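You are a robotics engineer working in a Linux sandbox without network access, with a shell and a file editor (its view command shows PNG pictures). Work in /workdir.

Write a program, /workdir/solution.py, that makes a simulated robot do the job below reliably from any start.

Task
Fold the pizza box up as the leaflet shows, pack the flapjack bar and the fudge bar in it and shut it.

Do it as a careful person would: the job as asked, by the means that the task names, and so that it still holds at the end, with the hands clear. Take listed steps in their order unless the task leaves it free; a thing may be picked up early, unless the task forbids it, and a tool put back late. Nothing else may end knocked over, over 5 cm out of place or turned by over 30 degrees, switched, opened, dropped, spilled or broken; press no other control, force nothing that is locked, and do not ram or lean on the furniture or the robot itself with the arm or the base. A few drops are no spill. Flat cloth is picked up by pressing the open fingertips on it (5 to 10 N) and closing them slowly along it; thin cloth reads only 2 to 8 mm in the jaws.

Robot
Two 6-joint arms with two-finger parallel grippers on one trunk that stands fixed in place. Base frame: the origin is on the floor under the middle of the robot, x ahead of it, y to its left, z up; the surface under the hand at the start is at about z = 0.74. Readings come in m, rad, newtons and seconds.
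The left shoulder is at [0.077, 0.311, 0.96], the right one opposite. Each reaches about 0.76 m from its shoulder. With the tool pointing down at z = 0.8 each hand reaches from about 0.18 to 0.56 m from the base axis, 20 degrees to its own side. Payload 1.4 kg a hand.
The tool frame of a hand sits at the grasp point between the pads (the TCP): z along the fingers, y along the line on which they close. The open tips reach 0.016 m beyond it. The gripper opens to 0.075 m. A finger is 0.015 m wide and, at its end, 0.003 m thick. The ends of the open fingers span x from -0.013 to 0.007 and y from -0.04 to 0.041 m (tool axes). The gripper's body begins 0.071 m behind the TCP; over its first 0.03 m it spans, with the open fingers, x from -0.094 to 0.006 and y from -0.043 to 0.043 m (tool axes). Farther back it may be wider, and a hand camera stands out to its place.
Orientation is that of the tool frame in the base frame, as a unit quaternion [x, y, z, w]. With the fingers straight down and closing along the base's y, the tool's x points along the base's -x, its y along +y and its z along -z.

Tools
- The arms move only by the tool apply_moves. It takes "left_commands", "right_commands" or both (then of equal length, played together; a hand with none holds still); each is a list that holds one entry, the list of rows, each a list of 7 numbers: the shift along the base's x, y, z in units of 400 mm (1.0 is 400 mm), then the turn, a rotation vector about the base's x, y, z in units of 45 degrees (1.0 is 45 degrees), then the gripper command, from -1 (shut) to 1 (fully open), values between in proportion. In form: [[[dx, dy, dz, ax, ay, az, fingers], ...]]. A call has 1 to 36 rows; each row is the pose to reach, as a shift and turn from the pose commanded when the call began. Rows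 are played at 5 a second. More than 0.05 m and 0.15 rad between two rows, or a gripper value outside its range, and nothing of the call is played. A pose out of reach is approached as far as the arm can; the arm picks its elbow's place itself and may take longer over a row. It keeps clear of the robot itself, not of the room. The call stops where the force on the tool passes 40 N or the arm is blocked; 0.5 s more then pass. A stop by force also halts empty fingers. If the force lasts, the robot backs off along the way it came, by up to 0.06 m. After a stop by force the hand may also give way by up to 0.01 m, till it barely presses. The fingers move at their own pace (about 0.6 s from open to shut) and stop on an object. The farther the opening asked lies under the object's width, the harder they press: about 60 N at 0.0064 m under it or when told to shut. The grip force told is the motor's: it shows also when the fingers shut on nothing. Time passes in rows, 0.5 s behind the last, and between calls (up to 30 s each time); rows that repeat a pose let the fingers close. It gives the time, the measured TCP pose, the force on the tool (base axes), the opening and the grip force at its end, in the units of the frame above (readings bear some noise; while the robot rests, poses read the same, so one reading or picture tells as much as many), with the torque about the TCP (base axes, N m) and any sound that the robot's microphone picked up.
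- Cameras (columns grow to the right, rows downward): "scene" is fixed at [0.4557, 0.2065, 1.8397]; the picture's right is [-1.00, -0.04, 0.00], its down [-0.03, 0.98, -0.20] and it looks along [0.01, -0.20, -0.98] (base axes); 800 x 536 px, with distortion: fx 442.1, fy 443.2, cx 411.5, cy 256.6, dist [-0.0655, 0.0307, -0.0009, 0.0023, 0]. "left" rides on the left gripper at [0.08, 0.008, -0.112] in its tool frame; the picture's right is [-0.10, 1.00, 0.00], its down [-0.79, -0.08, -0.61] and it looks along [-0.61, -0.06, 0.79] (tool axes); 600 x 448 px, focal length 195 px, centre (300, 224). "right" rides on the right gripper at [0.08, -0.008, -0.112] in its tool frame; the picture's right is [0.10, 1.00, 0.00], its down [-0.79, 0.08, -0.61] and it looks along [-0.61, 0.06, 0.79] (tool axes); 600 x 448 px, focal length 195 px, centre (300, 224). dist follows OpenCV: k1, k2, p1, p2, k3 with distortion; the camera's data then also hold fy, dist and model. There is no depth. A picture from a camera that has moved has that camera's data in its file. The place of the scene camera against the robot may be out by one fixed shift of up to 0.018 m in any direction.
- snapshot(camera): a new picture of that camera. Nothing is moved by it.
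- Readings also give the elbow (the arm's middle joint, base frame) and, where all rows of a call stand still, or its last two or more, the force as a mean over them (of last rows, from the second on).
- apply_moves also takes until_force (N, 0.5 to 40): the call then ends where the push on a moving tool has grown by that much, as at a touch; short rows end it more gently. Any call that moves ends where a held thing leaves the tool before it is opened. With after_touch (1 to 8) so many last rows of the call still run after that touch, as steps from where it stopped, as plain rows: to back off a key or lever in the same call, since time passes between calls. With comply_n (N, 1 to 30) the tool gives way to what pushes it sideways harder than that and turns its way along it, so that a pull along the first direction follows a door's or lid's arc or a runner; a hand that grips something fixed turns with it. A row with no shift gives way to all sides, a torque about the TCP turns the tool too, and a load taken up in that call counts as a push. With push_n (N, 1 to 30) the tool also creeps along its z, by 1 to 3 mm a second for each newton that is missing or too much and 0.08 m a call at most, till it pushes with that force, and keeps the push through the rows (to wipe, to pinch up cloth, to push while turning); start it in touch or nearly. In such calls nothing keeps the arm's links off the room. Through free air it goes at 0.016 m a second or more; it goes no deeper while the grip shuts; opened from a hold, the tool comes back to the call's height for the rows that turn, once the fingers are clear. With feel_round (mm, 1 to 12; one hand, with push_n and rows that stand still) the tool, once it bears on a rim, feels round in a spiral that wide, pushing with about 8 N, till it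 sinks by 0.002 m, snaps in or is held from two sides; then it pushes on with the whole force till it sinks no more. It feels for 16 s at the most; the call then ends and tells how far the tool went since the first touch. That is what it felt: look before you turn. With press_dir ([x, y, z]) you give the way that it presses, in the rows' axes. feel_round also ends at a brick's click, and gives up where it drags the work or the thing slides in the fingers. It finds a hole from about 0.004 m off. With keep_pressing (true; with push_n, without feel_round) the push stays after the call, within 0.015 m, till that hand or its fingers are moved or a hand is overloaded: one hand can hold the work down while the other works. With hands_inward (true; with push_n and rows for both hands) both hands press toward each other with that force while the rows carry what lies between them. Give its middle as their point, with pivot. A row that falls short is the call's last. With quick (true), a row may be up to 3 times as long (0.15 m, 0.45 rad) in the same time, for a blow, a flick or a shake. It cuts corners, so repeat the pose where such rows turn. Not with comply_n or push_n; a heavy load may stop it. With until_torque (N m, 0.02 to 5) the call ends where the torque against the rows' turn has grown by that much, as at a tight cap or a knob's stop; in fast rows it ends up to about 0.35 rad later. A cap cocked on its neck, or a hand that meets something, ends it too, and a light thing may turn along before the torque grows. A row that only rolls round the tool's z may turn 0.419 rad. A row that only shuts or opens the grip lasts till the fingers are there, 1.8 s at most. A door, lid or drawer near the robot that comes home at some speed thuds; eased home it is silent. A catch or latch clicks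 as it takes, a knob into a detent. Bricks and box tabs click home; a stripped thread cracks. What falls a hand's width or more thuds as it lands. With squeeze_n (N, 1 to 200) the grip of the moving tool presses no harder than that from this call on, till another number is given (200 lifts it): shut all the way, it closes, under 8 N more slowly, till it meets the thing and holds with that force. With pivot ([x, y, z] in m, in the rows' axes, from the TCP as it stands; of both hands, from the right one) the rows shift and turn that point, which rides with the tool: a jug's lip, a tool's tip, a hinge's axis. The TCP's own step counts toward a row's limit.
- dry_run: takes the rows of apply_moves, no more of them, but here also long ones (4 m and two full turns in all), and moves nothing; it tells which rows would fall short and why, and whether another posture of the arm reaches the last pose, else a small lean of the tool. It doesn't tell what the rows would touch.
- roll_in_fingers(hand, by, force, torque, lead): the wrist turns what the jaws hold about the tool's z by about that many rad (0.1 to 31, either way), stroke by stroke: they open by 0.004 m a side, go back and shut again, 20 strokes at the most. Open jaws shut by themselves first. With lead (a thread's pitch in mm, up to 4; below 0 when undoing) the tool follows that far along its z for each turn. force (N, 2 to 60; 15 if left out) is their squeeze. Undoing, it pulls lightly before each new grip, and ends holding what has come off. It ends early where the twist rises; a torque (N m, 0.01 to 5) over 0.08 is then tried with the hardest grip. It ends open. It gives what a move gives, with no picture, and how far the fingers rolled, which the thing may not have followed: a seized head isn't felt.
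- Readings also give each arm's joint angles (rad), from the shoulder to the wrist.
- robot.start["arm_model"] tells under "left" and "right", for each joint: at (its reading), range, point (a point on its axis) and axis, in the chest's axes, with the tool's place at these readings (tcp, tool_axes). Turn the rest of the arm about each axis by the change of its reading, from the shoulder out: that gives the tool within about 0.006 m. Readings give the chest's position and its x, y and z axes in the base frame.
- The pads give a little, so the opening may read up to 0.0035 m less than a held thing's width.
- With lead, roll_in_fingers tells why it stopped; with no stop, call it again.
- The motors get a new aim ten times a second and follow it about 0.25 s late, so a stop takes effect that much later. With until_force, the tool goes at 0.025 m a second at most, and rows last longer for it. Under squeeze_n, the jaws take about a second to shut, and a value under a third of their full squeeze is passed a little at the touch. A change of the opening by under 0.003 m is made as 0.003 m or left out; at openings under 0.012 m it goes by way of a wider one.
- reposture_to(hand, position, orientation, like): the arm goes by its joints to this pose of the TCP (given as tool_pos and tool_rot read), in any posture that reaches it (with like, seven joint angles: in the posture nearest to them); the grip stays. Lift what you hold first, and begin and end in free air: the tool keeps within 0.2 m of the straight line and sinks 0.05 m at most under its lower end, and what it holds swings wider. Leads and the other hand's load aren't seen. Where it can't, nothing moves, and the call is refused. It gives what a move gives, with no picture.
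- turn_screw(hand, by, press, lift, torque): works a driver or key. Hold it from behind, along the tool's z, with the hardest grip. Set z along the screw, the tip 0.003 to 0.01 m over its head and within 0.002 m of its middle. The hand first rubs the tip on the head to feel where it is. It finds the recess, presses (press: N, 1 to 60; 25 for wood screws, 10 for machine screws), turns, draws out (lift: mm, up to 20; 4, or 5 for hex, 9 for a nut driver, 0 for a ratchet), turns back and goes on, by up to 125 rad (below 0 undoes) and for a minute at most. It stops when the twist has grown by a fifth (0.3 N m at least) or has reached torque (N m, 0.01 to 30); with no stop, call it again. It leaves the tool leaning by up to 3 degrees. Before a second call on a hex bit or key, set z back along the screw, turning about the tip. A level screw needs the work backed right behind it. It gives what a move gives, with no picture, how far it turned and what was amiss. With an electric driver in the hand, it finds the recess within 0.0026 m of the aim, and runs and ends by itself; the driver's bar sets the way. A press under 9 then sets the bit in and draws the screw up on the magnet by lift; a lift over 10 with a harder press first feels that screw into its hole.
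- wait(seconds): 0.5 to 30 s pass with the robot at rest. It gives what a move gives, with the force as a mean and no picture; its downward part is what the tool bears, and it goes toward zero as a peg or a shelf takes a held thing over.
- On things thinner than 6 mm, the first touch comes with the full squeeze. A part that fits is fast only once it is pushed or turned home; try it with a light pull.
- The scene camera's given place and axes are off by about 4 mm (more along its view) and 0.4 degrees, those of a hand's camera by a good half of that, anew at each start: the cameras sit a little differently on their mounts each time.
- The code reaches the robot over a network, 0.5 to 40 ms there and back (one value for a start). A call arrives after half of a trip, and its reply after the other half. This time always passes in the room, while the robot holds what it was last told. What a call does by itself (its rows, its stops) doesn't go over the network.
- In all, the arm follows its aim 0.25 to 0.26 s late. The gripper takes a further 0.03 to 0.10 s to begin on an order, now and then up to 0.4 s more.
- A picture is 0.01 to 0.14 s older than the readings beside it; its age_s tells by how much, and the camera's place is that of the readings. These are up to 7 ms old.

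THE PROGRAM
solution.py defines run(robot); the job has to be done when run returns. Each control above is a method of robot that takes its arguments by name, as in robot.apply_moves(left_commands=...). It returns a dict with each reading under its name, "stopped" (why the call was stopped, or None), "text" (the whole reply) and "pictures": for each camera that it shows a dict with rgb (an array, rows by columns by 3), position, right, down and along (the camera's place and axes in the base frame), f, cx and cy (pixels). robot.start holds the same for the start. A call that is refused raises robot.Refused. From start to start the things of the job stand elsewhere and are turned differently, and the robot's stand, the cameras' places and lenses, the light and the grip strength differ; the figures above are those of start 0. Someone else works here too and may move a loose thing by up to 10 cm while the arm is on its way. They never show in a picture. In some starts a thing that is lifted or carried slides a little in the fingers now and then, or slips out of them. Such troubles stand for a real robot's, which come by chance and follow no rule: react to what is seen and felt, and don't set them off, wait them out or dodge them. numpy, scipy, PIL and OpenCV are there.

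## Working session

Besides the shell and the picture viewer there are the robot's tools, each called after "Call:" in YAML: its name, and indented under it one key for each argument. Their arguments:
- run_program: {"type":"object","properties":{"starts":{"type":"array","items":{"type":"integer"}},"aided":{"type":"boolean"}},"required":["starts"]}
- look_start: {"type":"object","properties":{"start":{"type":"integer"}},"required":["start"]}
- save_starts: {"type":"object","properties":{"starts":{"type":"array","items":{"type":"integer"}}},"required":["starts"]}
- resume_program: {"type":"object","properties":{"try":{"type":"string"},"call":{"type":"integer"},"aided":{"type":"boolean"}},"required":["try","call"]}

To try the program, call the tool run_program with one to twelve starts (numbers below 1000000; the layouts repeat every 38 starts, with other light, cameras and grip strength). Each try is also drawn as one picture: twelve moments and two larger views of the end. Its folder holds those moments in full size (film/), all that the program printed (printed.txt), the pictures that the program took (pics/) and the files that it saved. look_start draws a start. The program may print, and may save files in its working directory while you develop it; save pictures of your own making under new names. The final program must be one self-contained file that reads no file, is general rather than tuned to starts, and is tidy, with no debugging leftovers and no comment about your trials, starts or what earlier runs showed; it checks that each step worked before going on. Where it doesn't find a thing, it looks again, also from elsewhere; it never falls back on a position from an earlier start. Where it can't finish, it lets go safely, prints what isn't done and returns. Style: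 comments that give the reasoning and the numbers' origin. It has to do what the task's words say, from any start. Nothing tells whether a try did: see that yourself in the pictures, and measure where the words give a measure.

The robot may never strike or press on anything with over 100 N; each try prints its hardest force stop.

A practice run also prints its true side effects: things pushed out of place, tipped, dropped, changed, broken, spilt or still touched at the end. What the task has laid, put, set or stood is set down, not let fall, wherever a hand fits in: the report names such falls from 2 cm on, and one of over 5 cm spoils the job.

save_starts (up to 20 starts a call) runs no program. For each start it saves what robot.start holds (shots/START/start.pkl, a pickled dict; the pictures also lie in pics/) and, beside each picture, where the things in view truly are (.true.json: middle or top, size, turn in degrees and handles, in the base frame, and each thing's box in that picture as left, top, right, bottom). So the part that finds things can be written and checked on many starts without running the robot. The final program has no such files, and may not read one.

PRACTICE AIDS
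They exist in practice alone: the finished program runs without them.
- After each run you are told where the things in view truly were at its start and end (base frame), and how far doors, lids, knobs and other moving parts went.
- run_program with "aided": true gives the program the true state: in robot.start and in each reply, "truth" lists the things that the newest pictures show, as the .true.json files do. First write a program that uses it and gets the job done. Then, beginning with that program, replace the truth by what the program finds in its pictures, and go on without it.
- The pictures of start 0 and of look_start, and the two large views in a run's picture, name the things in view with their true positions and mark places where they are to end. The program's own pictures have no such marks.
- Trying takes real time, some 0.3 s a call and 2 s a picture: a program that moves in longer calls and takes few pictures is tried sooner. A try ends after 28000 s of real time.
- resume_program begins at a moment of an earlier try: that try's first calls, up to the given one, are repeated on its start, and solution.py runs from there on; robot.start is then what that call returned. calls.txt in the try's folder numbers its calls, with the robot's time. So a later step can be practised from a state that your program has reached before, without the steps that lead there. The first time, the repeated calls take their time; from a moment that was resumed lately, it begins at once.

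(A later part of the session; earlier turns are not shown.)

```bash
cd /workdir && ls && wc -l src/*.py dev/*.py && ls runs | tail -5
```

```text
dev
pics
runs
shots
solution.py
src
start0
view
   126 src/a_base.py
    62 src/b_box.py
   127 src/c_see.py
   130 src/c_tour.py
    70 src/d_est.py
    60 src/d_room.py
   127 src/e_move.py
   274 src/f_fold.py
    34 src/g_place.py
    79 src/h_lid.py
    31 src/i_bars.py
    12 dev/chain.py
     7 dev/ck.py
    96 dev/dbg.py
     4 dev/e.py
   153 dev/fit.py
    20 dev/geo.py
     6 dev/leaf.py
    96 dev/lib.py
    69 dev/model.py
    19 dev/mont.py
    10 dev/off.py
    15 dev/t1.py
    10 dev/t10.py
     6 dev/t11.py
    18 dev/t12.py
    37 dev/t13.py
    23 dev/t14.py
     3 dev/t15.py
    44 dev/t2.py
    22 dev/t3.py
    15 dev/t4.py
    16 dev/t5.py
    13 dev/t6.py
    13 dev/t7.py
    20 dev/t8.py
    17 dev/t9.py
    11 dev/tile.py
    48 dev/tmpl.py
    15 dev/top.py
  1958 total
054_start26
055_start26
056_start26
057_start26
058_start26
```

```bash
cd /workdir && cat src/a_base.py src/b_box.py src/c_see.py
```

```text
import re

import numpy as np
import cv2
from scipy.spatial.transform import Rotation

X, Y, Z = np.eye(3)
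TABLE = 740.0


def turn(vec):
    """Rotation matrix of a rotation vector in radians."""
    a = np.linalg.norm(vec)
    if a < 1e-12:
        return np.eye(3)
    x, y, z = np.asarray(vec) / a
    K = np.array([[0, -z, y], [z, 0, -x], [-y, x, 0]])
    return np.eye(3) + np.sin(a) * K + (1 - np.cos(a)) * K @ K


def rot(axis, degrees):
    return turn(np.asarray(axis, float) * np.radians(degrees))


def rotvec(R):
    return Rotation.from_matrix(R).as_rotvec()


def unit(v):
    return np.asarray(v, float) / (np.linalg.norm(v) + 1e-12)


def cross(a, b):
    return np.array([a[1] * b[2] - a[2] * b[1], a[2] * b[0] - a[0] * b[2], a[0] * b[1] - a[1] * b[0]])


def heading(degrees):
    return np.array([np.cos(np.radians(degrees)), np.sin(np.radians(degrees)), 0.0])


def azimuth(v):
    return np.degrees(np.arctan2(v[1], v[0]))


def wrap(degrees):
    return (degrees + 180) % 360 - 180


def ramp(x, a, b):
    t = np.clip((x - a) / (b - a), 0, 1)
    return t * t * (3 - 2 * t)


# ---------------------------------------------------------------- the arms
# Link lengths and joint ranges are those of robot.start["arm_model"].
HANDS = ('left', 'right')
SIDE = {'left': 1, 'right': -1}
UPPER, FORE, FORE_BEND, WRIST = 264.0, 252.3, 0.2401, 73.7
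TOOL = np.array([44.0, 0.0, 166.6])
Q_LOW = np.array([-2.58, -1.536, 0.40, -1.536, 0.035, -2.059])
Q_HIGH = np.array([2.58, 2.059, 3.054, 1.536, 3.107, 2.059])
TIP = np.array([4.0, 0.0, 16.0])
OPEN = 75.0


def shoulder(hand):
    return np.array([60.0, 300.0 * SIDE[hand], 960.0])


def forward(hand, q):
    """TCP, tool axes, and a point on and the axis of each joint."""
    s = -SIDE[hand]
    out = np.array([np.cos(s * q[0]), np.sin(s * q[0]), 0.0])
    side = np.array([-out[1], out[0], 0.0])

    def link(a):
        return np.sin(a) * out + np.cos(a) * Z

    p0 = shoulder(hand)
    p1 = p0 + 20 * out
    p2 = p1 + UPPER * link(q[1])
    p3 = p2 + FORE * link(q[1] + q[2] - FORE_BEND)
    a = q[1] + q[2] + q[3]
    p4 = p3 + WRIST * link(a)
    x0 = link(a + np.pi / 2)
    b, c = s * (q[4] - np.pi / 2), s * q[5]
    z = np.cos(b) * link(a) - np.sin(b) * side
    y0 = np.cos(b) * side + np.sin(b) * link(a)
    R = np.array([np.cos(c) * x0 + np.sin(c) * y0, np.cos(c) * y0 - np.sin(c) * x0, z]).T
    return p4 + R @ TOOL, R, np.array([p0, p1, p2, p3, p4, p4]), np.array([s * Z, side, side, side, s * x0, s * z])


def inverse(hand, p, R):
    """Joint angles for a TCP pose, elbow up; out of reach, the elbow comes out straight."""
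    s = -SIDE[hand]
    w = p - R @ TOOL - shoulder(hand)
    az = np.arctan2(w[1], w[0])
    out = np.array([np.cos(az), np.sin(az), 0.0])
    z = R[:, 2]
    b = np.arcsin(np.clip(z[1] * out[0] - z[0] * out[1], -1, 1))
    a = np.arctan2(z @ out, z[2]) % (2 * np.pi)
    r, h = np.hypot(w[0], w[1]) - 20 - WRIST * np.sin(a), w[2] - WRIST * np.cos(a)
    e = np.arccos(np.clip((r * r + h * h - UPPER ** 2 - FORE ** 2) / (2 * UPPER * FORE), -1, 1))
    q1 = np.arctan2(r, h) - np.arctan2(FORE * np.sin(e), UPPER + FORE * np.cos(e))
    x0 = np.cos(a) * out - np.sin(a) * Z
    c = np.arctan2(R[:, 0] @ cross(z, x0), R[:, 0] @ x0)
    return np.array([s * az, q1, e + FORE_BEND, a - q1 - e - FORE_BEND, np.pi / 2 - s * b, s * c])


def joint_margin(q):
    return float(np.minimum(q - Q_LOW, Q_HIGH - q).min())


def weight_torque(points, axes, R):
    """Torque (N m) of the links' weight on joints 2 to 5, from rough link masses."""
    torque = np.zeros(6)
    for kg, at, n in ((1.3, (points[1] + points[2]) / 2, 2), (1.0, (points[2] + points[3]) / 2, 3),
                      (0.45, points[4], 4), (0.9, points[4] + 70 * R[:, 2], 5)):
        d = at - points[:n]
        torque[:n] -= 9.81e-3 * kg * (axes[:n, 0] * d[:, 1] - axes[:n, 1] * d[:, 0])
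    return torque[1:5]


def pointing(az, tilt=0.0, roll=0.0):
    """Tool axes: fingers leaning `tilt` degrees from straight down toward azimuth `az`, then rolled."""
    return rot(Z, az) @ rot(Y, -tilt) @ np.diag([-1.0, 1.0, -1.0]) @ rot(Z, -roll)
THICK=2.6
def mirror(poly): return [(u,-v) for u,v in poly][::-1]
def sym(half): return half+mirror(half)
_side=[(88.2,86.6),(88.2,139.6),(-88.2,139.6),(-88.2,86.6)]
_ear=[(88.2,89.5),(148.2,89.5),(148.2,127),(129.5,137),(88.2,137)]
_bear=[(-u,v) for u,v in _ear][::-1]
_wing=[(-150,82),(-153,93),(-163,105),(-180,119),(-199,127.3),(-294,127.3),(-309,82)]
# name: parent, point on hinge, direction away from parent, outline
PANELS={
 'base':(None,(0,0),(1,0),sym([(91.6,86.6),(-91.6,86.6)])),
 'front':('base',(91.6,0),(1,0),sym([(144.6,87),(91.6,87)])),
 'top':('front',(144.6,0),(1,0),sym([(151.5,83.5),(144.6,83.5)])),
 'inner':('top',(151.5,0),(1,0),sym([(203.8,81),(151.5,83.5)])),
 'back':('base',(-91.6,0),(-1,0),sym([(-91.6,87),(-144.6,87)])),
 'lid':('back',(-144.6,0),(-1,0),sym([(-144.6,82),(-317.6,82)])),
 'flap':('lid',(-317.6,0),(-1,0),sym([(-317.6,77),(-362.5,64.5)])),
}
for _n,_f,_s in(('+',list,1),('-',mirror,-1)):
    PANELS['side'+_n]=('base',(0,86.6*_s),(0,_s),_f(_side))
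    PANELS['fear'+_n]=('side'+_n,(88.2,0),(1,0),_f(_ear))
    PANELS['bear'+_n]=('side'+_n,(-88.2,0),(-1,0),_f(_bear))
    PANELS['wing'+_n]=('lid',(0,82*_s),(0,_s),_f(_wing))
NAMES=list(PANELS); HINGES=NAMES[1:]
TRUE={'front':'front wall','top':'wall top','inner':'inner wall','back':'back wall','lid':'lid','flap':'lid flap','side+':'right side','side-':'left side','fear+':'right front ear','fear-':'left front ear','bear+':'right back ear','bear-':'left back ear','wing+':'right lid wing','wing-':'left lid wing'}
def frames(ang):
    "pose of each panel in box frame (mm); flat coordinates have z=0 in the card's middle"
    F={'base':(np.eye(3),np.array([0,0,THICK/2]))}
    for n in HINGES:
        par,p,d,_=PANELS[n]; a=np.radians(ang.get(n,0)); c,s=np.cos(a),np.sin(a)
        d=np.array([*d,0.]); z=np.array([0,0,1.]); p=np.array([*p,0.])
        R=np.eye(3)+(c-1)*(np.outer(d,d)+np.outer(z,z))+s*(np.outer(z,d)-np.outer(d,z))
        Rp,tp=F[par]; F[n]=(Rp@R,tp+Rp@(p-R@p))
    return F
def _samples(step=5.):
    out=[]
    for i,n in enumerate(NAMES):
        P=np.array(PANELS[n][3],float)
        for a,b in zip(P,np.roll(P,-1,0)):
            L=np.linalg.norm(b-a); t=(b-a)/L; k=max(1,int(L/step))
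            for s in (np.arange(k)+0.5)/k: out.append([i,*(a+(b-a)*s),t[0],t[1]])
    return np.array(out)
SAMP=_samples()
POLY=[np.array(PANELS[n][3],float) for n in NAMES]
def cam_of(pic):
    return np.array(pic['position'],float),_ortho(np.c_[pic['right'],pic['down'],pic['along']])
def _ortho(R):
    U,_,V=np.linalg.svd(R); return U@V
def pix(pic,d):
    z=np.maximum(d[...,2],1e-6); x=d[...,0]/z; y=d[...,1]/z
    if 'dist' in pic:
        k1,k2,p1,p2,k3=pic['dist']; r2=np.minimum(x*x+y*y,2); k=1+k1*r2+k2*r2*r2+k3*r2**3
        x,y=x*k+2*p1*x*y+p2*(r2+2*x*x),y*k+p1*(r2+2*y*y)+2*p2*x*y
    return np.stack([pic['f']*x+pic['cx']-0.5,pic.get('fy',pic['f'])*y+pic['cy']-0.5],-1)
def hits(F,o,D):
    "ray parameter at which rays o+t*D meet each panel (inf: miss)"
    out=np.full((len(NAMES),len(D)),np.inf)
    for i,n in enumerate(NAMES):
        R,t=F[n]; ol=(o-t)@R; Dl=D@R; s=-ol[2]/np.where(abs(Dl[:,2])<1e-9,1e-9,Dl[:,2])
        q=ol[:2]+s[:,None]*Dl[:,:2]; P=POLY[i]; E=np.roll(P,-1,0)-P
        ins=((q[:,None,1]-P[:,1])*E[:,0]-(q[:,None,0]-P[:,0])*E[:,1]>=0).all(1)&(s>0)
        out[i,ins]=s[ins]
    return out
ANC=np.zeros((len(NAMES),len(HINGES)))
for _i,_n in enumerate(NAMES):
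    while PANELS[_n][0]: ANC[_i,HINGES.index(_n)]=1; _n=PANELS[_n][0]
def bil(im,q):
    return cv2.remap(im,q[...,0].astype(np.float32),q[...,1].astype(np.float32),cv2.INTER_LINEAR,borderMode=cv2.BORDER_REPLICATE)
class View:
    def __init__(s,pic,hue=25.):
        s.pic=pic; p,s.R=cam_of(pic); s.p=p*1000
        im=cv2.GaussianBlur(pic['rgb'].astype(np.float32),(0,0),0.7)+4
        a=np.log(im[...,0]/im[...,1]); b=np.log(im[...,1]/im[...,2])
        s.h,s.sat,s.val=np.degrees(np.arctan2(a,b)),np.hypot(a,b),im.max(-1); s.sethue(hue)
        s.lum=np.log(im[...,:2].mean(-1)+6)
    def sethue(s,hue):
        s.hue=hue; d=s.h-hue
        s.card=(ramp(d,-34,-10)*ramp(-d,-27,-13)*ramp(s.sat,0.14,0.28)*ramp(s.val,45,80)).astype(np.float32)
        s.grey=(1-ramp(s.sat,0.12,0.2)*ramp(s.val,45,75)).astype(np.float32)
    def px(s,P): return pix(s.pic,(P-s.p)@s.R)
    def inside(s,q,m=2):
        H,W=s.card.shape; return (q[...,0]>m)&(q[...,0]<W-1-m)&(q[...,1]>m)&(q[...,1]<H-1-m)
class State:
    def __init__(s,c,R,ang=None): s.c=np.array(c,float); s.R=np.array(R); s.ang={n:0. for n in HINGES}; s.ang.update(ang or {})
    def copy(s): return State(s.c,s.R,s.ang)
    def frames(s): return {n:(s.R@R,s.c+s.R@t) for n,(R,t) in frames(s.ang).items()}
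def outline(st,vw,F=None):
    "edge samples that show in this view"
    F=F or st.frames(); idx=SAMP[:,0].astype(int)
    Rs=np.array([F[n][0] for n in NAMES])[idx]; ts=np.array([F[n][1] for n in NAMES])[idx]
    P=ts+Rs[:,:,0]*SAMP[:,1:2]+Rs[:,:,1]*SAMP[:,2:3]; Tn=Rs[:,:,0]*SAMP[:,3:4]+Rs[:,:,1]*SAMP[:,4:5]
    N=Rs[:,:,2]; O=np.cross(Tn,N); D=P-vw.p; dist=np.linalg.norm(D,axis=1)
    M=np.cross(Tn,D); M/=np.linalg.norm(M,axis=1)[:,None]+1e-9; M*=np.where((M*O).sum(1)<0,-1,1)[:,None]
    ok=(D@vw.R[:,2]>0.25*dist)&vw.inside(vw.px(P))
    P,Tn,N,O,D,dist,M,idx=(x[ok] for x in(P,Tn,N,O,D,dist,M,idx))
    H=hits(F,vw.p,D-0.6*O); H[idx,np.arange(len(idx))]=np.inf
    ok=H.min(0)>1-4/dist
    E=P+N*np.sign((N*M).sum(1))[:,None]*THICK/2
    gap=np.maximum(3.5,3*dist/vw.pic['f'])
    Hb=hits(F,vw.p,E+M*gap[:,None]-vw.p); behind=Hb.min(0); bi=Hb.argmin(0)
    Nb=np.array([F[n][0][:,2] for n in NAMES])[bi]
    sil=~np.isfinite(behind)
    ok&=sil|(abs((Nb*N).sum(1))<0.9)|((behind-1)*dist>25)
    E,Tn,M,idx,sil=(x[ok] for x in(E,Tn,M,idx,sil))
    q=vw.px(E); t=vw.px(E+Tn*0.5)-q; tl=np.linalg.norm(t,axis=1); t/=tl[:,None]+1e-9
    n=np.c_[t[:,1],-t[:,0]]; n*=np.sign(((vw.px(E+M*0.5)-q)*n).sum(1))[:,None]
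    return E,q,t,n,idx,sil,tl*2
def _ridges(step=6.):
    out=[]
    def add(panel,a,b,flat):
        a,b=np.array(a,float),np.array(b,float); L=np.linalg.norm(b-a); k=max(1,int(L/step))
        for s in (np.arange(k)+0.5)/k: out.append((NAMES.index(panel),*(a+(b-a)*s),*((b-a)/L),flat))
    for s,n in((1,'+'),(-1,'-')):
        add('base',(85.6,32*s),(85.6,62*s),('front',))
        add('base',(-85,86.6*s),(85,86.6*s),('side'+n,)); add('lid',(-305,82*s),(-155,82*s),('wing'+n,))
        add('front',(95,88.3*s),(142,88.3*s),('front','side'+n,'fear'+n)); add('back',(-95,88.3*s),(-142,88.3*s),('back','side'+n,'bear'+n))
        add('side'+n,(88.2,92*s),(88.2,134*s),('fear'+n,)); add('side'+n,(-88.2,92*s),(-88.2,134*s),('bear'+n,))
    add('base',(-91.6,-82),(-91.6,82),('back',)); add('back',(-144.6,-78),(-144.6,78),('lid',)); add('lid',(-317.6,-73),(-317.6,73),('flap',))
    return np.array([o[:5] for o in out]),np.array([[n in o[5] for n in HINGES] for o in out])
RIDGE,RFLAT=_ridges()
def creases(st,vw,F):
    ok=~(RFLAT&(abs(np.array([st.ang[n] for n in HINGES]))>8)).any(1); S=RIDGE[ok]; idx=S[:,0].astype(int)
    Rs=np.array([F[n][0] for n in NAMES])[idx]; ts=np.array([F[n][1] for n in NAMES])[idx]
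    P=ts+Rs[:,:,0]*S[:,1:2]+Rs[:,:,1]*S[:,2:3]+Rs[:,:,2]*THICK/2; Tn=Rs[:,:,0]*S[:,3:4]+Rs[:,:,1]*S[:,4:5]
    D=P-vw.p; dist=np.linalg.norm(D,axis=1)
    ok=(D@vw.R[:,2]>0.25*dist)&vw.inside(vw.px(P))&(-(D*Rs[:,:,2]).sum(1)>0.3*dist)&(dist<1.6*vw.pic['f'])
    ok[ok]=hits(F,vw.p,D[ok]).min(0)>0.999
    P,Tn,idx=P[ok],Tn[ok],idx[ok]
    q=vw.px(P); t=vw.px(P+Tn*0.5)-q; tl=np.linalg.norm(t,axis=1); t/=tl[:,None]+1e-9
    return P,q,t,np.c_[t[:,1],-t[:,0]],idx,np.zeros(len(q),bool),tl*2
def match_crease(vw,q,t,n,rng):
    s=np.arange(-rng-5,rng+6.); Q=q[:,None,None]+n[:,None,None]*s[None,:,None,None]+t[:,None,None]*np.arange(-4,5,2.)[None,None,:,None]
    Q=Q.reshape(len(q),-1,2); get=lambda im:bil(im,Q).reshape(len(q),len(s),5).mean(2)
    C,L=get(vw.card),get(vw.lum); sh=lambda A,k:A[:,5+k:A.shape[1]-5+k]
    mid=(sh(L,-1)+2*sh(L,0)+sh(L,1))/4; a,b=(sh(L,-5)+sh(L,-4))/2-mid,(sh(L,5)+sh(L,4))/2-mid
    r=(a+b)/2*np.minimum(sh(C,-5),sh(C,5)); ss=s[5:-5]
    k=np.clip(r.argmax(1),1,len(ss)-2); i=np.arange(len(q)); both=np.minimum(a,b)[i,k]
    a,b,c=r[i,k-1],r[i,k],r[i,k+1]; den=a-2*b+c
    d=ss[k]+np.clip(np.where(den<-1e-6,0.5*(a-c)/np.minimum(den,-1e-6),0),-1,1)
    return d,(b>0.035)&(both>0.02)&(b>=a)&(b>=c)&vw.inside(q+n*d[:,None],6)
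def measure(st,vw,F,rng):
    E,q,t,n,idx,sil,ppm=outline(st,vw,F)
    if len(q)<3: return None
    A=[E,q,n,idx,sil,ppm,*match(vw,q,t,n,sil,rng)]
    if rng<=12:
        E,q,t,n,idx,sil,ppm=creases(st,vw,F)
        if len(q): A=[np.concatenate(x) for x in zip(A,[E,q,n,idx,sil,ppm,*match_crease(vw,q,t,n,rng)])]
    return A
def match(vw,q,t,n,sil,rng):
    s=np.arange(-rng-3,rng+4.); Q=q[:,None,None]+n[:,None,None]*s[None,:,None,None]+t[:,None,None]*np.array([-1.5,0,1.5])[None,None,:,None]
    Q=Q.reshape(len(q),-1,2); get=lambda im:bil(im,Q).reshape(len(q),len(s),3).mean(2)
    C,L,G=get(vw.card),get(vw.lum),get(vw.grey)
    sh=lambda A,k:A[:,3+k:A.shape[1]-3+k]
    step=(sh(C,-3)+2*sh(C,-2)+3*sh(C,-1)-3*sh(C,1)-2*sh(C,2)-sh(C,3))/6
    step*=1-np.maximum(sh(G,2),sh(G,3))*0.9
    inner=np.minimum(abs(sh(L,-2)+2*sh(L,-1)-2*sh(L,1)-sh(L,2))/3/0.15,3)**0.5*np.minimum(sh(C,-3),sh(C,3))*0.6
    r=np.where(sil[:,None],step,inner); ss=s[3:-3]
    k=np.clip((r*np.exp(-0.25*(ss/rng)**2)).argmax(1),1,len(ss)-2); i=np.arange(len(q))
    a,b,c=r[i,k-1],r[i,k],r[i,k+1]; den=a-2*b+c
    d=ss[k]+np.clip(np.where(den<-1e-6,0.5*(a-c)/np.minimum(den,-1e-6),0),-1,1)
    good=(b>np.where(sil,0.4,0.35))&vw.inside(q+n*d[:,None],4)&(b>=a)&(b>=c)
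    return d,good
NB=6+len(HINGES)
def box_state(y): return State(y[:3],turn(y[3:6]),dict(zip(HINGES,np.degrees(y[6:NB]))))
def box_from(y): return State(y[:3],turn([y[3],y[4],0])@turn([0,0,y[5]]),dict(zip(HINGES,np.degrees(y[6:NB]))))
def fit(vw,y0,C,p0,R0,pivot,ranges,start=None):
    """y: box place, tilt and yaw, creases, camera shift and turn about the pivot; prior y0, C"""
    y=y0.copy() if start is None else start.copy(); L=np.linalg.cholesky(C+np.eye(len(y))*1e-12); A=np.eye(len(y)); share=count=miss=0
    for rng in ranges:
        st=box_from(y); dR=turn(y[NB+3:]); vw.R=dR@R0; vw.p=pivot+y[NB:NB+3]+dR@(p0-pivot)
        F=st.frames(); M=measure(st,vw,F,rng)
        if M is None: break
        E,q,n,idx,sil,ppm,d,good=M; seen=bil(vw.grey,(q+n*2)[None])[0]<0.5
        count=int((good&(abs(d)<1.5)).sum()); share=(good&(abs(d)<1.5)&sil).sum()/max((sil&seen).sum(),1)
        miss=int((sil&seen&~(good&(abs(d)<2))).sum())
        vw.hit=np.bincount(idx[good&(abs(d)<2)],minlength=len(NAMES)); vw.all=np.bincount(idx[seen],minlength=len(NAMES))
        if good.sum()<8: break
        E,q,n,idx,sil,d,ppm=(x[good] for x in(E,q,n,idx,sil,d,ppm))
        ax=np.array([F[k][0]@cross([*PANELS[k][2],0],Z) for k in HINGES]); pv=np.array([F[k][1]+F[k][0]@[*PANELS[k][1],0] for k in HINGES])
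        g=np.stack([((vw.px(E+e*0.2)-q)*n).sum(1)*5 for e in np.eye(3)],1)
        J=np.c_[g,np.cross(E-st.c,g),(np.cross(ax[None],E[:,None]-pv[None])*g[:,None]).sum(2)*ANC[idx],-g,-np.cross(E-pivot-y[NB:NB+3],g)]@L
        w=np.where(sil,1,0.4)*np.clip(ppm*5/6,0.1,1)/(1.5**2+(0.7*np.linalg.norm(g,axis=1))**2)*min(1,6/rng)
        x0=np.linalg.solve(L,y-y0); x=np.zeros(len(y))
        for c in (1.0,0.7,0.5,0.4):
            ww=w/(1+((d-J@x)/max(c*rng,1.2))**2)**2; A=J.T@(J*ww[:,None])+np.eye(len(y))
            x=np.linalg.solve(A,J.T@(ww*d)-x0)
        y=y+L@x
    dR=turn(y[NB+3:]); vw.R=dR@R0; vw.p=pivot+y[NB:NB+3]+dR@(p0-pivot)
    vw.count,vw.share=count,share; vw.score=count-0.5*miss-0.7*np.sum(np.linalg.solve(L,y-y0)**2)
    return y,L@np.linalg.inv(A)@L.T
```

```bash
cd /workdir && cat src/c_tour.py src/d_est.py src/d_room.py
```

```text
# ---------------------------------------------------------------- finding things in the scene picture
CELL = 4.0
MAP_X, MAP_Y = np.arange(-100, 1000, CELL), np.arange(-800, 600, CELL)
BAR = np.array([110.0, 48.0, 17.0])
SHEET = np.array([420.0, 135.0, 265.0])


def band(vw, hue, half, sat):
    """How surely each pixel has this hue (degrees, in View's sense) and at least this saturation."""
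    return (ramp(-abs(wrap(vw.h - hue)), -half - 6, -half + 6) * ramp(vw.sat, 0.7 * sat, 1.2 * sat) * ramp(vw.val, 35, 60)).astype(np.float32)


def colours(vw):
    return {'table': band(vw, vw.hue - 58, 32, 0.16), 'floor': band(vw, vw.hue + 34, 15, 0.33) * (1 - ramp(vw.sat, 0.8, 1.0)).astype(np.float32),
            'flapjack': band(vw, 82, 14, 0.85), 'fudge': band(vw, -130, 22, 0.38),
            'white': ((1 - ramp(vw.sat, 0.13, 0.2)) * ramp(vw.val, 105, 140)).astype(np.float32)}


def lookup(vw, image, P):
    """The image's values at points of the room; 0 outside the picture."""
    flat = P.reshape(-1, P.shape[-2], 3)
    q = vw.px(flat)
    return (bil(image, q) * (vw.inside(q) & ((flat - vw.p) @ vw.R[:, 2] > 30))).reshape(P.shape[:-1]).astype(np.float32)


def from_above(vw, image, z=TABLE):
    x, y = np.meshgrid(MAP_X, MAP_Y, indexing='ij')
    return lookup(vw, image, np.stack([x, y, 0 * x + z], -1))


def stencil(polygons, yaw, half):
    out = np.zeros((2 * half + 1, 2 * half + 1), np.uint8)
    for P in polygons:
        q = (np.asarray(P) @ rot(Z, yaw)[:2, :2].T / CELL + half)[:, ::-1]
        cv2.fillPoly(out, [np.round(q * 16).astype(np.int32)], 1, shift=4)
    return out.astype(np.float32)


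def best_place(score_at, yaws):
    best = (-np.inf,)
    for yaw in yaws:
        s = score_at(yaw)
        i, j = np.unravel_index(s.argmax(), s.shape)
        best = max(best, (float(s[i, j]), MAP_X[i], MAP_Y[j], float(yaw)))
    return best


def correlate(image, kernel):
    return cv2.filter2D(image, -1, kernel, borderType=cv2.BORDER_CONSTANT)


def find_blank(vw):
    """Share of the flat blank that shows, and its place and heading: card inside the outline, none around it."""
    C = colours(vw)
    card, bare = from_above(vw, vw.card), from_above(vw, np.maximum(C['table'], C['floor']))

    def score(yaw):
        inner = stencil(POLY, yaw, 100)
        rim = cv2.dilate(inner, np.ones((9, 9), np.uint8)) - inner
        return (correlate(card - 2 * bare, inner) - correlate(card, rim)) / inner.sum()

    rough = best_place(score, np.arange(0, 360, 8))
    return best_place(score, rough[3] + np.arange(-6, 7, 1.5))


def rectangle(a, b):
    return [[(a / 2, b / 2), (-a / 2, b / 2), (-a / 2, -b / 2), (a / 2, -b / 2)]]


def find_bar(vw, name):
    """A bar shows as a frame of its own colour round a white label."""
    C = colours(vw)
    own, white = (from_above(vw, C[k], TABLE + 13) for k in (name, 'white'))

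    def score(yaw):
        label, whole, wider = (stencil(rectangle(BAR[0] + a, BAR[1] + b), yaw, 20) for a, b in ((-26, -18), (0, 0), (30, 30)))
        frame = whole - label
        return np.minimum(correlate(own, (2 * frame - label - 0.7 * (wider - whole)) / frame.sum()) / 2,
                          correlate(white, label / label.sum()) + 0.5)

    rough = best_place(score, np.arange(0, 180, 10))
    return best_place(score, rough[3] + np.arange(-8, 9, 2))


def find_edge(vw):
    """The table's near edge as (heading of its inward normal, distance from the origin): table beyond, floor before."""
    C = colours(vw)
    table, floor = from_above(vw, C['table']), from_above(vw, C['floor'])
    x, y = np.meshgrid(MAP_X, MAP_Y, indexing='ij')
    near = (np.hypot(x - 300, y) < 600)
    best = (-np.inf,)
    for az in np.arange(-90, 90, 0.5):
        n = heading(az)
        k = ((x * n[0] + y * n[1])[near] / 2 + 500).astype(int)
        a, b = (np.convolve(np.bincount(k, m[near], 1100), np.ones(20))[:1100] for m in (table, floor))
        s = np.minimum(a[20:] - a[:-20], 2 * (b[:-20] - b[20:]))
        best = max(best, (float(s.max()), float(az), (s.argmax() + 1 - 500) * 2.0))
    return best


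def find_leaflet(vw):
    """Middle of the sheet's foot and the heading in which it leans back: white within its outline, none outside."""
    C = colours(vw)
    image = cv2.GaussianBlur(C['white'] - C['table'] - 0.3 * vw.card, (0, 0), 1.0)
    a, b = np.linspace(-0.47, 0.47, 14), np.linspace(0.04, 0.96, 8)

    def outline_points(m):
        s, t = m / SHEET[0], m / 297
        return np.r_[np.c_[a, 0 * a - t], np.c_[0 * b + 0.5 + s, b], np.c_[0 * b - 0.5 - s, b]]

    def score(poses, m):
        def at(ab):
            back = np.c_[np.cos(np.radians(poses[:, 2])), np.sin(np.radians(poses[:, 2]))][:, None]
            xy = poses[:, None, :2] + back * ab[:, 1:] * SHEET[1] + back[..., ::-1] * [-1, 1] * ab[:, :1] * SHEET[0]
            return lookup(vw, image, np.dstack([xy, 0 * xy[..., 0] + TABLE + ab[:, 1] * SHEET[2]]))
        return (at(outline_points(-m)) - at(outline_points(m))).mean(1) + 0.5 * at(outline_points(-60)).mean(1)

    def grid(*ranges):
        return np.stack(np.meshgrid(*ranges), -1).reshape(-1, 3)

    poses = grid(np.arange(250, 900, 25.), np.arange(-650, 400, 25.), np.arange(-100, 60, 8.))
    found = []
    for pose in poses[np.argsort(-score(poses, 25))[:12]]:
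        for step, m in ((6, 12), (2, 5)):
            r = np.arange(-3, 4.) * step
            near = pose + grid(r, r, r / 4)
            s = score(near, m)
            pose = near[s.argmax()]
        found.append((float(s.max()), *pose))
    return max(found)
ARM={'left':NB,'right':NB+28}; SCENE=NB+56
HUE={}
def arm_pose(h,q,e):
    p0,R0,pts,ax=forward(h,q); qq=q+e[:6]; qq[1:5]+=e[18:22]*weight_torque(pts,ax,R0)
    p,R,_,_=forward(h,qq); Rb=turn(e[15:18])
    return Rb@(p-pts[0])+pts[0]+e[12:15]+e[22:25]-p0,turn(e[25:28])@Rb@R@R0.T
LOCAL=np.array([0.9]*3+[0.004]*3)
class Belief:
    def __init__(s,start):
        arm=np.r_[[0.004,0.008,0.008,0.05,0.04,0.04],[2]*3,[0.005]*3,[25,25,6],[0.008,0.012,0.003],[0.002,0.002,0.007,0.009],LOCAL]
        s.x=np.zeros(SCENE+6); s.x[2]=TABLE
        s.P=np.diag(np.r_[[30,30,0.2,0.001,0.001,0.1],[0.002]*len(HINGES),arm,arm,[10,10,10,0.007,0.007,0.007]]**2)
        s.hue={c:25. for c in('left','right','scene')}
        for h in HANDS:
            o=ARM[h]; s.x[o+18:o+22]=[0.002,0.001,0.013,0.02]; s.x[o+16]=-0.012; s.x[o+1]=-0.008
            q=np.delete(start[h+'_joint angles'],2)
            s.update(lambda x:arm_pose(h,q,x[o:o+28])[0],range(o,o+28),np.zeros(3),[4,4,4])
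    def jac(s,f,cols):
        y=f(s.x); H=np.zeros((len(y),len(s.x)))
        for i in cols:
            x=s.x.copy(); x[i]+=1e-4; H[:,i]=(f(x)-y)/1e-4
        return y,H
    def update(s,f,cols,value,sd):
        y,H=s.jac(f,cols); S=H@s.P@H.T+np.diag(np.square(sd)); K=s.P@H.T@np.linalg.inv(S)
        s.x=s.x+K@(value-y); s.P=s.P-K@S@K.T
    def box(s): return box_from(s.x)
    def loosen(s,place=0,yaw=0,tilt=0,**creases):
        for i,v in((0,place),(1,place),(5,np.radians(yaw)),(2,tilt*2),(3,np.radians(tilt)),(4,np.radians(tilt))): s.P[i,i]+=v*v
    def put(s,i,value,sd): s.x[i]=value; s.P[i,:]=0; s.P[:,i]=0; s.P[i,i]=sd*sd
    def expect(s,name,deg,sd): s.put(6+HINGES.index(name),np.radians(deg),np.radians(sd))
    def moved(s,h,amount):
        i=np.arange(ARM[h]+22,ARM[h]+28); k=np.exp(-amount)
        s.x[i]*=k; s.P[i,:]*=k; s.P[:,i]*=k; s.P[i,i]+=(1-k*k)*LOCAL**2
    def true(s,h,p,R,x=None):
        x=s.x if x is None else x
        dp,dR=arm_pose(h,inverse(h,p,R),x[ARM[h]:ARM[h]+28]); return p+dp,dR@R
    def joints(s,h,p,R):
        q=inverse(h,p,R)
        for _ in range(3):
            dp,dR=arm_pose(h,q,s.x[ARM[h]:ARM[h]+28]); q=inverse(h,p-dp,dR.T@R)
        return q
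    def camera(s,name,pic,tool,x):
        p,R=cam_of(pic); p=p*1000
        if name=='scene': return p+x[SCENE:SCENE+3],turn(x[SCENE+3:])@R
        tp,tR=s.true(name,*tool,x); o=ARM[name]; M=tR@turn(x[o+9:o+12])@tool[1].T
        return tp+tR@x[o+6:o+9]+M@(p-tool[0]),M@R
    def view(s,name,pic,tool):
        vw=View(pic,s.hue[name]); vw.name,vw.tool=name,tool; vw.p,vw.R=s.camera(name,pic,tool,s.x); return vw
    def see(s,vw,ranges=(20,14,9,6,4,3),least=0.45,tries=5):
        name=vw.name; p0,R0=s.camera(name,vw.pic,vw.tool,s.x); pivot=p0 if name=='scene' else s.true(name,*vw.tool)[0]
        def f(x):
            p,R=s.camera(name,vw.pic,vw.tool,x); D=R@R0.T
            return np.r_[x[:NB],p+D@(pivot-p0)-pivot,(D[2,1]-D[1,2])/2,(D[0,2]-D[2,0])/2,(D[1,0]-D[0,1])/2]
        y0,H=s.jac(f,range(SCENE,SCENE+6) if name=='scene' else range(ARM[name],ARM[name]+28)); H[:NB,:NB]=np.eye(NB)
        C=H@s.P@H.T+np.diag(np.r_[np.zeros(NB),[0.2]*3,[0.0007]*3]**2)+np.eye(NB+6)*1e-12
        y,Cp=fit(vw,y0,C,p0,R0,pivot,ranges)
        if vw.share<0.7:
            best=(vw.score,y); L=np.linalg.cholesky(C); dice=np.random.default_rng(0)
            for _ in range(tries):
                y,_=fit(vw,y0,C,p0,R0,pivot,ranges,y0+L@dice.normal(size=len(y0)))
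                if vw.score>best[0]: best=(vw.score,y)
                if vw.share>0.7: break
            y,Cp=fit(vw,y0,C,p0,R0,pivot,ranges[-2:],best[1])
        if vw.count<20 or vw.share<least: return False
        K=s.P@H.T@np.linalg.inv(C); s.x=s.x+K@(y-y0); P=s.P-K@(C-Cp)@K.T; s.P=(P+P.T)/2
        return True
    def touched(s,h,tool,point,z):
        def f(x):
            p,R=s.true(h,*tool,x); return (p+R@point)[2:]
        s.update(f,range(ARM[h],ARM[h]+28),np.array([z]),[0.7])
# ---------------------------------------------------------------- what the arms must keep clear of
def _hand_balls():
    balls=[]
    for z,x0,x1,r in((14,-4,3,2),(7,-7,2,2.7),(-1,-11,1,3.7),(-10,-18,0,5),(-20,-27,-1,6),(-31,-44,-2,7.5),(-43,-72,-4,9),(-57,-84,-6,12)):
        for x in np.linspace(x0,x1,int((x1-x0)/(1.5*r+3))+2): balls+=[(x,s*r,z,r,s) for s in(1,-1)]
    balls+=[(x,y,-74,15,0) for x in(-80,-57,-33,-10) for y in(-28,0,28)]
    balls+=[(-44,0,z,31,0) for z in(-100,-130)]+[(x,0,-124,8,0) for x in(0,18,36,54)]+[(80,0,-118,27,0)]
    return np.array(balls,float)
BALLS=_hand_balls()
LINK_R=np.r_[[45]*4,[42]*5,[42,40,40]]
RADII=np.r_[BALLS[:,3],LINK_R]
FINGER=np.r_[BALLS[:,4],LINK_R*0]
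DEPTH=np.r_[16-BALLS[:,2],LINK_R*0+300]
BIG=(RADII>=8)|(DEPTH<3)
CHEST=np.array([162.,390.,800.,858.])
def arm_balls(h,q,w):
    p,R,pts,_=forward(h,q); c=BALLS[:,:3].copy(); c[:,1]+=BALLS[:,4]*w/2
    t=np.array([0.25,0.5,0.75,1])[:,None]; s=np.array([0.2,0.4,0.6,0.8,0.9])[:,None]; e=np.array([0,0.5,1])[:,None]
    return np.vstack([p+c@R.T,pts[1]+(pts[2]-pts[1])*t,pts[2]+(pts[3]-pts[2])*s,pts[3]+(pts[4]-pts[3])*e])
def apart(a,b):
    return float((np.linalg.norm(a[BIG][:,None]-b[BIG][None],axis=2)-RADII[BIG][:,None]-RADII[BIG]).min())
def outside(*beyond):
    """Distance to a solid, from the distances beyond its faces; negative within."""
    e=np.array(beyond); return np.sqrt((np.maximum(e,0)**2).sum(0))+np.minimum(e.max(0),0)
def _edges():
    out=np.zeros((len(POLY),8,3)); out[:,:,2]=-1e3
    for i,P in enumerate(POLY):
        E=np.roll(P,-1,0)-P; n=np.c_[E[:,1],-E[:,0]]/np.linalg.norm(E,axis=1)[:,None]; out[i,:len(P)]=np.c_[n,-(n*P).sum(1)]
    return out
EDGES=_edges()
class Card:
    """The box in one state, ready for distance checks."""
    def __init__(s,state):
        F=state.frames(); s.R=np.array([F[n][0] for n in NAMES]); s.t=np.array([F[n][1] for n in NAMES])
    def gaps(s,P):
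        L=(P[None]-s.t[:,None])@s.R
        out=np.maximum((L[...,:2]@EDGES[:,:,:2].transpose(0,2,1)+EDGES[:,None,:,2]).max(2),0)
        return np.hypot(out,L[...,2])-THICK/2
class Room:
    def __init__(s,edge,leaflet,bars):
        s.edge,s.leaflet,s.bars=edge,leaflet,bars
    def on_table(s,P): return P@heading(s.edge[0])-s.edge[1]
    def off_leaflet(s,P):
        L=(P-[*s.leaflet[:2],TABLE])@rot(Z,s.leaflet[2]); n=unit([-SHEET[2],0,SHEET[1]])
        return outside(np.maximum(L@n,np.maximum(-L[...,0],L[...,0]-200)),abs(L[...,1])-SHEET[0]/2,L[...,2]-SHEET[2])
    def off_bars(s,P,but=None):
        gap=np.full(P.shape[:-1],1e3)
        for n,(x,y,yaw) in s.bars.items():
            if n!=but: L=(P-[x,y,TABLE])@rot(Z,yaw); gap=np.minimum(gap,outside(abs(L[...,0])-BAR[0]/2,abs(L[...,1])-BAR[1]/2,L[...,2]-BAR[2]-THICK))
        return gap
    @staticmethod
    def off_chest(P): return outside(P[...,0]-CHEST[0],abs(P[...,1])-CHEST[1],np.maximum(CHEST[2]-P[...,2],P[...,2]-CHEST[3]))
    def spare(s,P,card,touch=None,other=None,bar=None):
        """The least clearance (mm) beyond what errors of pose may use up. With `touch`, the fingers may meet the table and those panels."""
        body=FINGER==0; gaps=card.gaps(P)-RADII-np.where(DEPTH>200,18,np.where(body,8,3)); table=P[:,2]-TABLE-RADII-np.where(body,10,0)
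        if touch is not None:
            gaps[np.ix_([NAMES.index(n) for n in touch],~body)]=1e3; table[DEPTH<25]=1e3
        s.why={'card':gaps.min(),'table':table.min(),'chest':(s.off_chest(P)-RADII).min()-14,'leaflet':(s.off_leaflet(P)-RADII).min()-20,
               'bar':(s.off_bars(P,bar)-RADII).min()-6,'arm':1e3 if other is None else min(apart(P,other)-20,np.linalg.norm(P[-3:,None]-other[-3:],axis=2).min()-140)}
        return float(min(s.why.values()))
```

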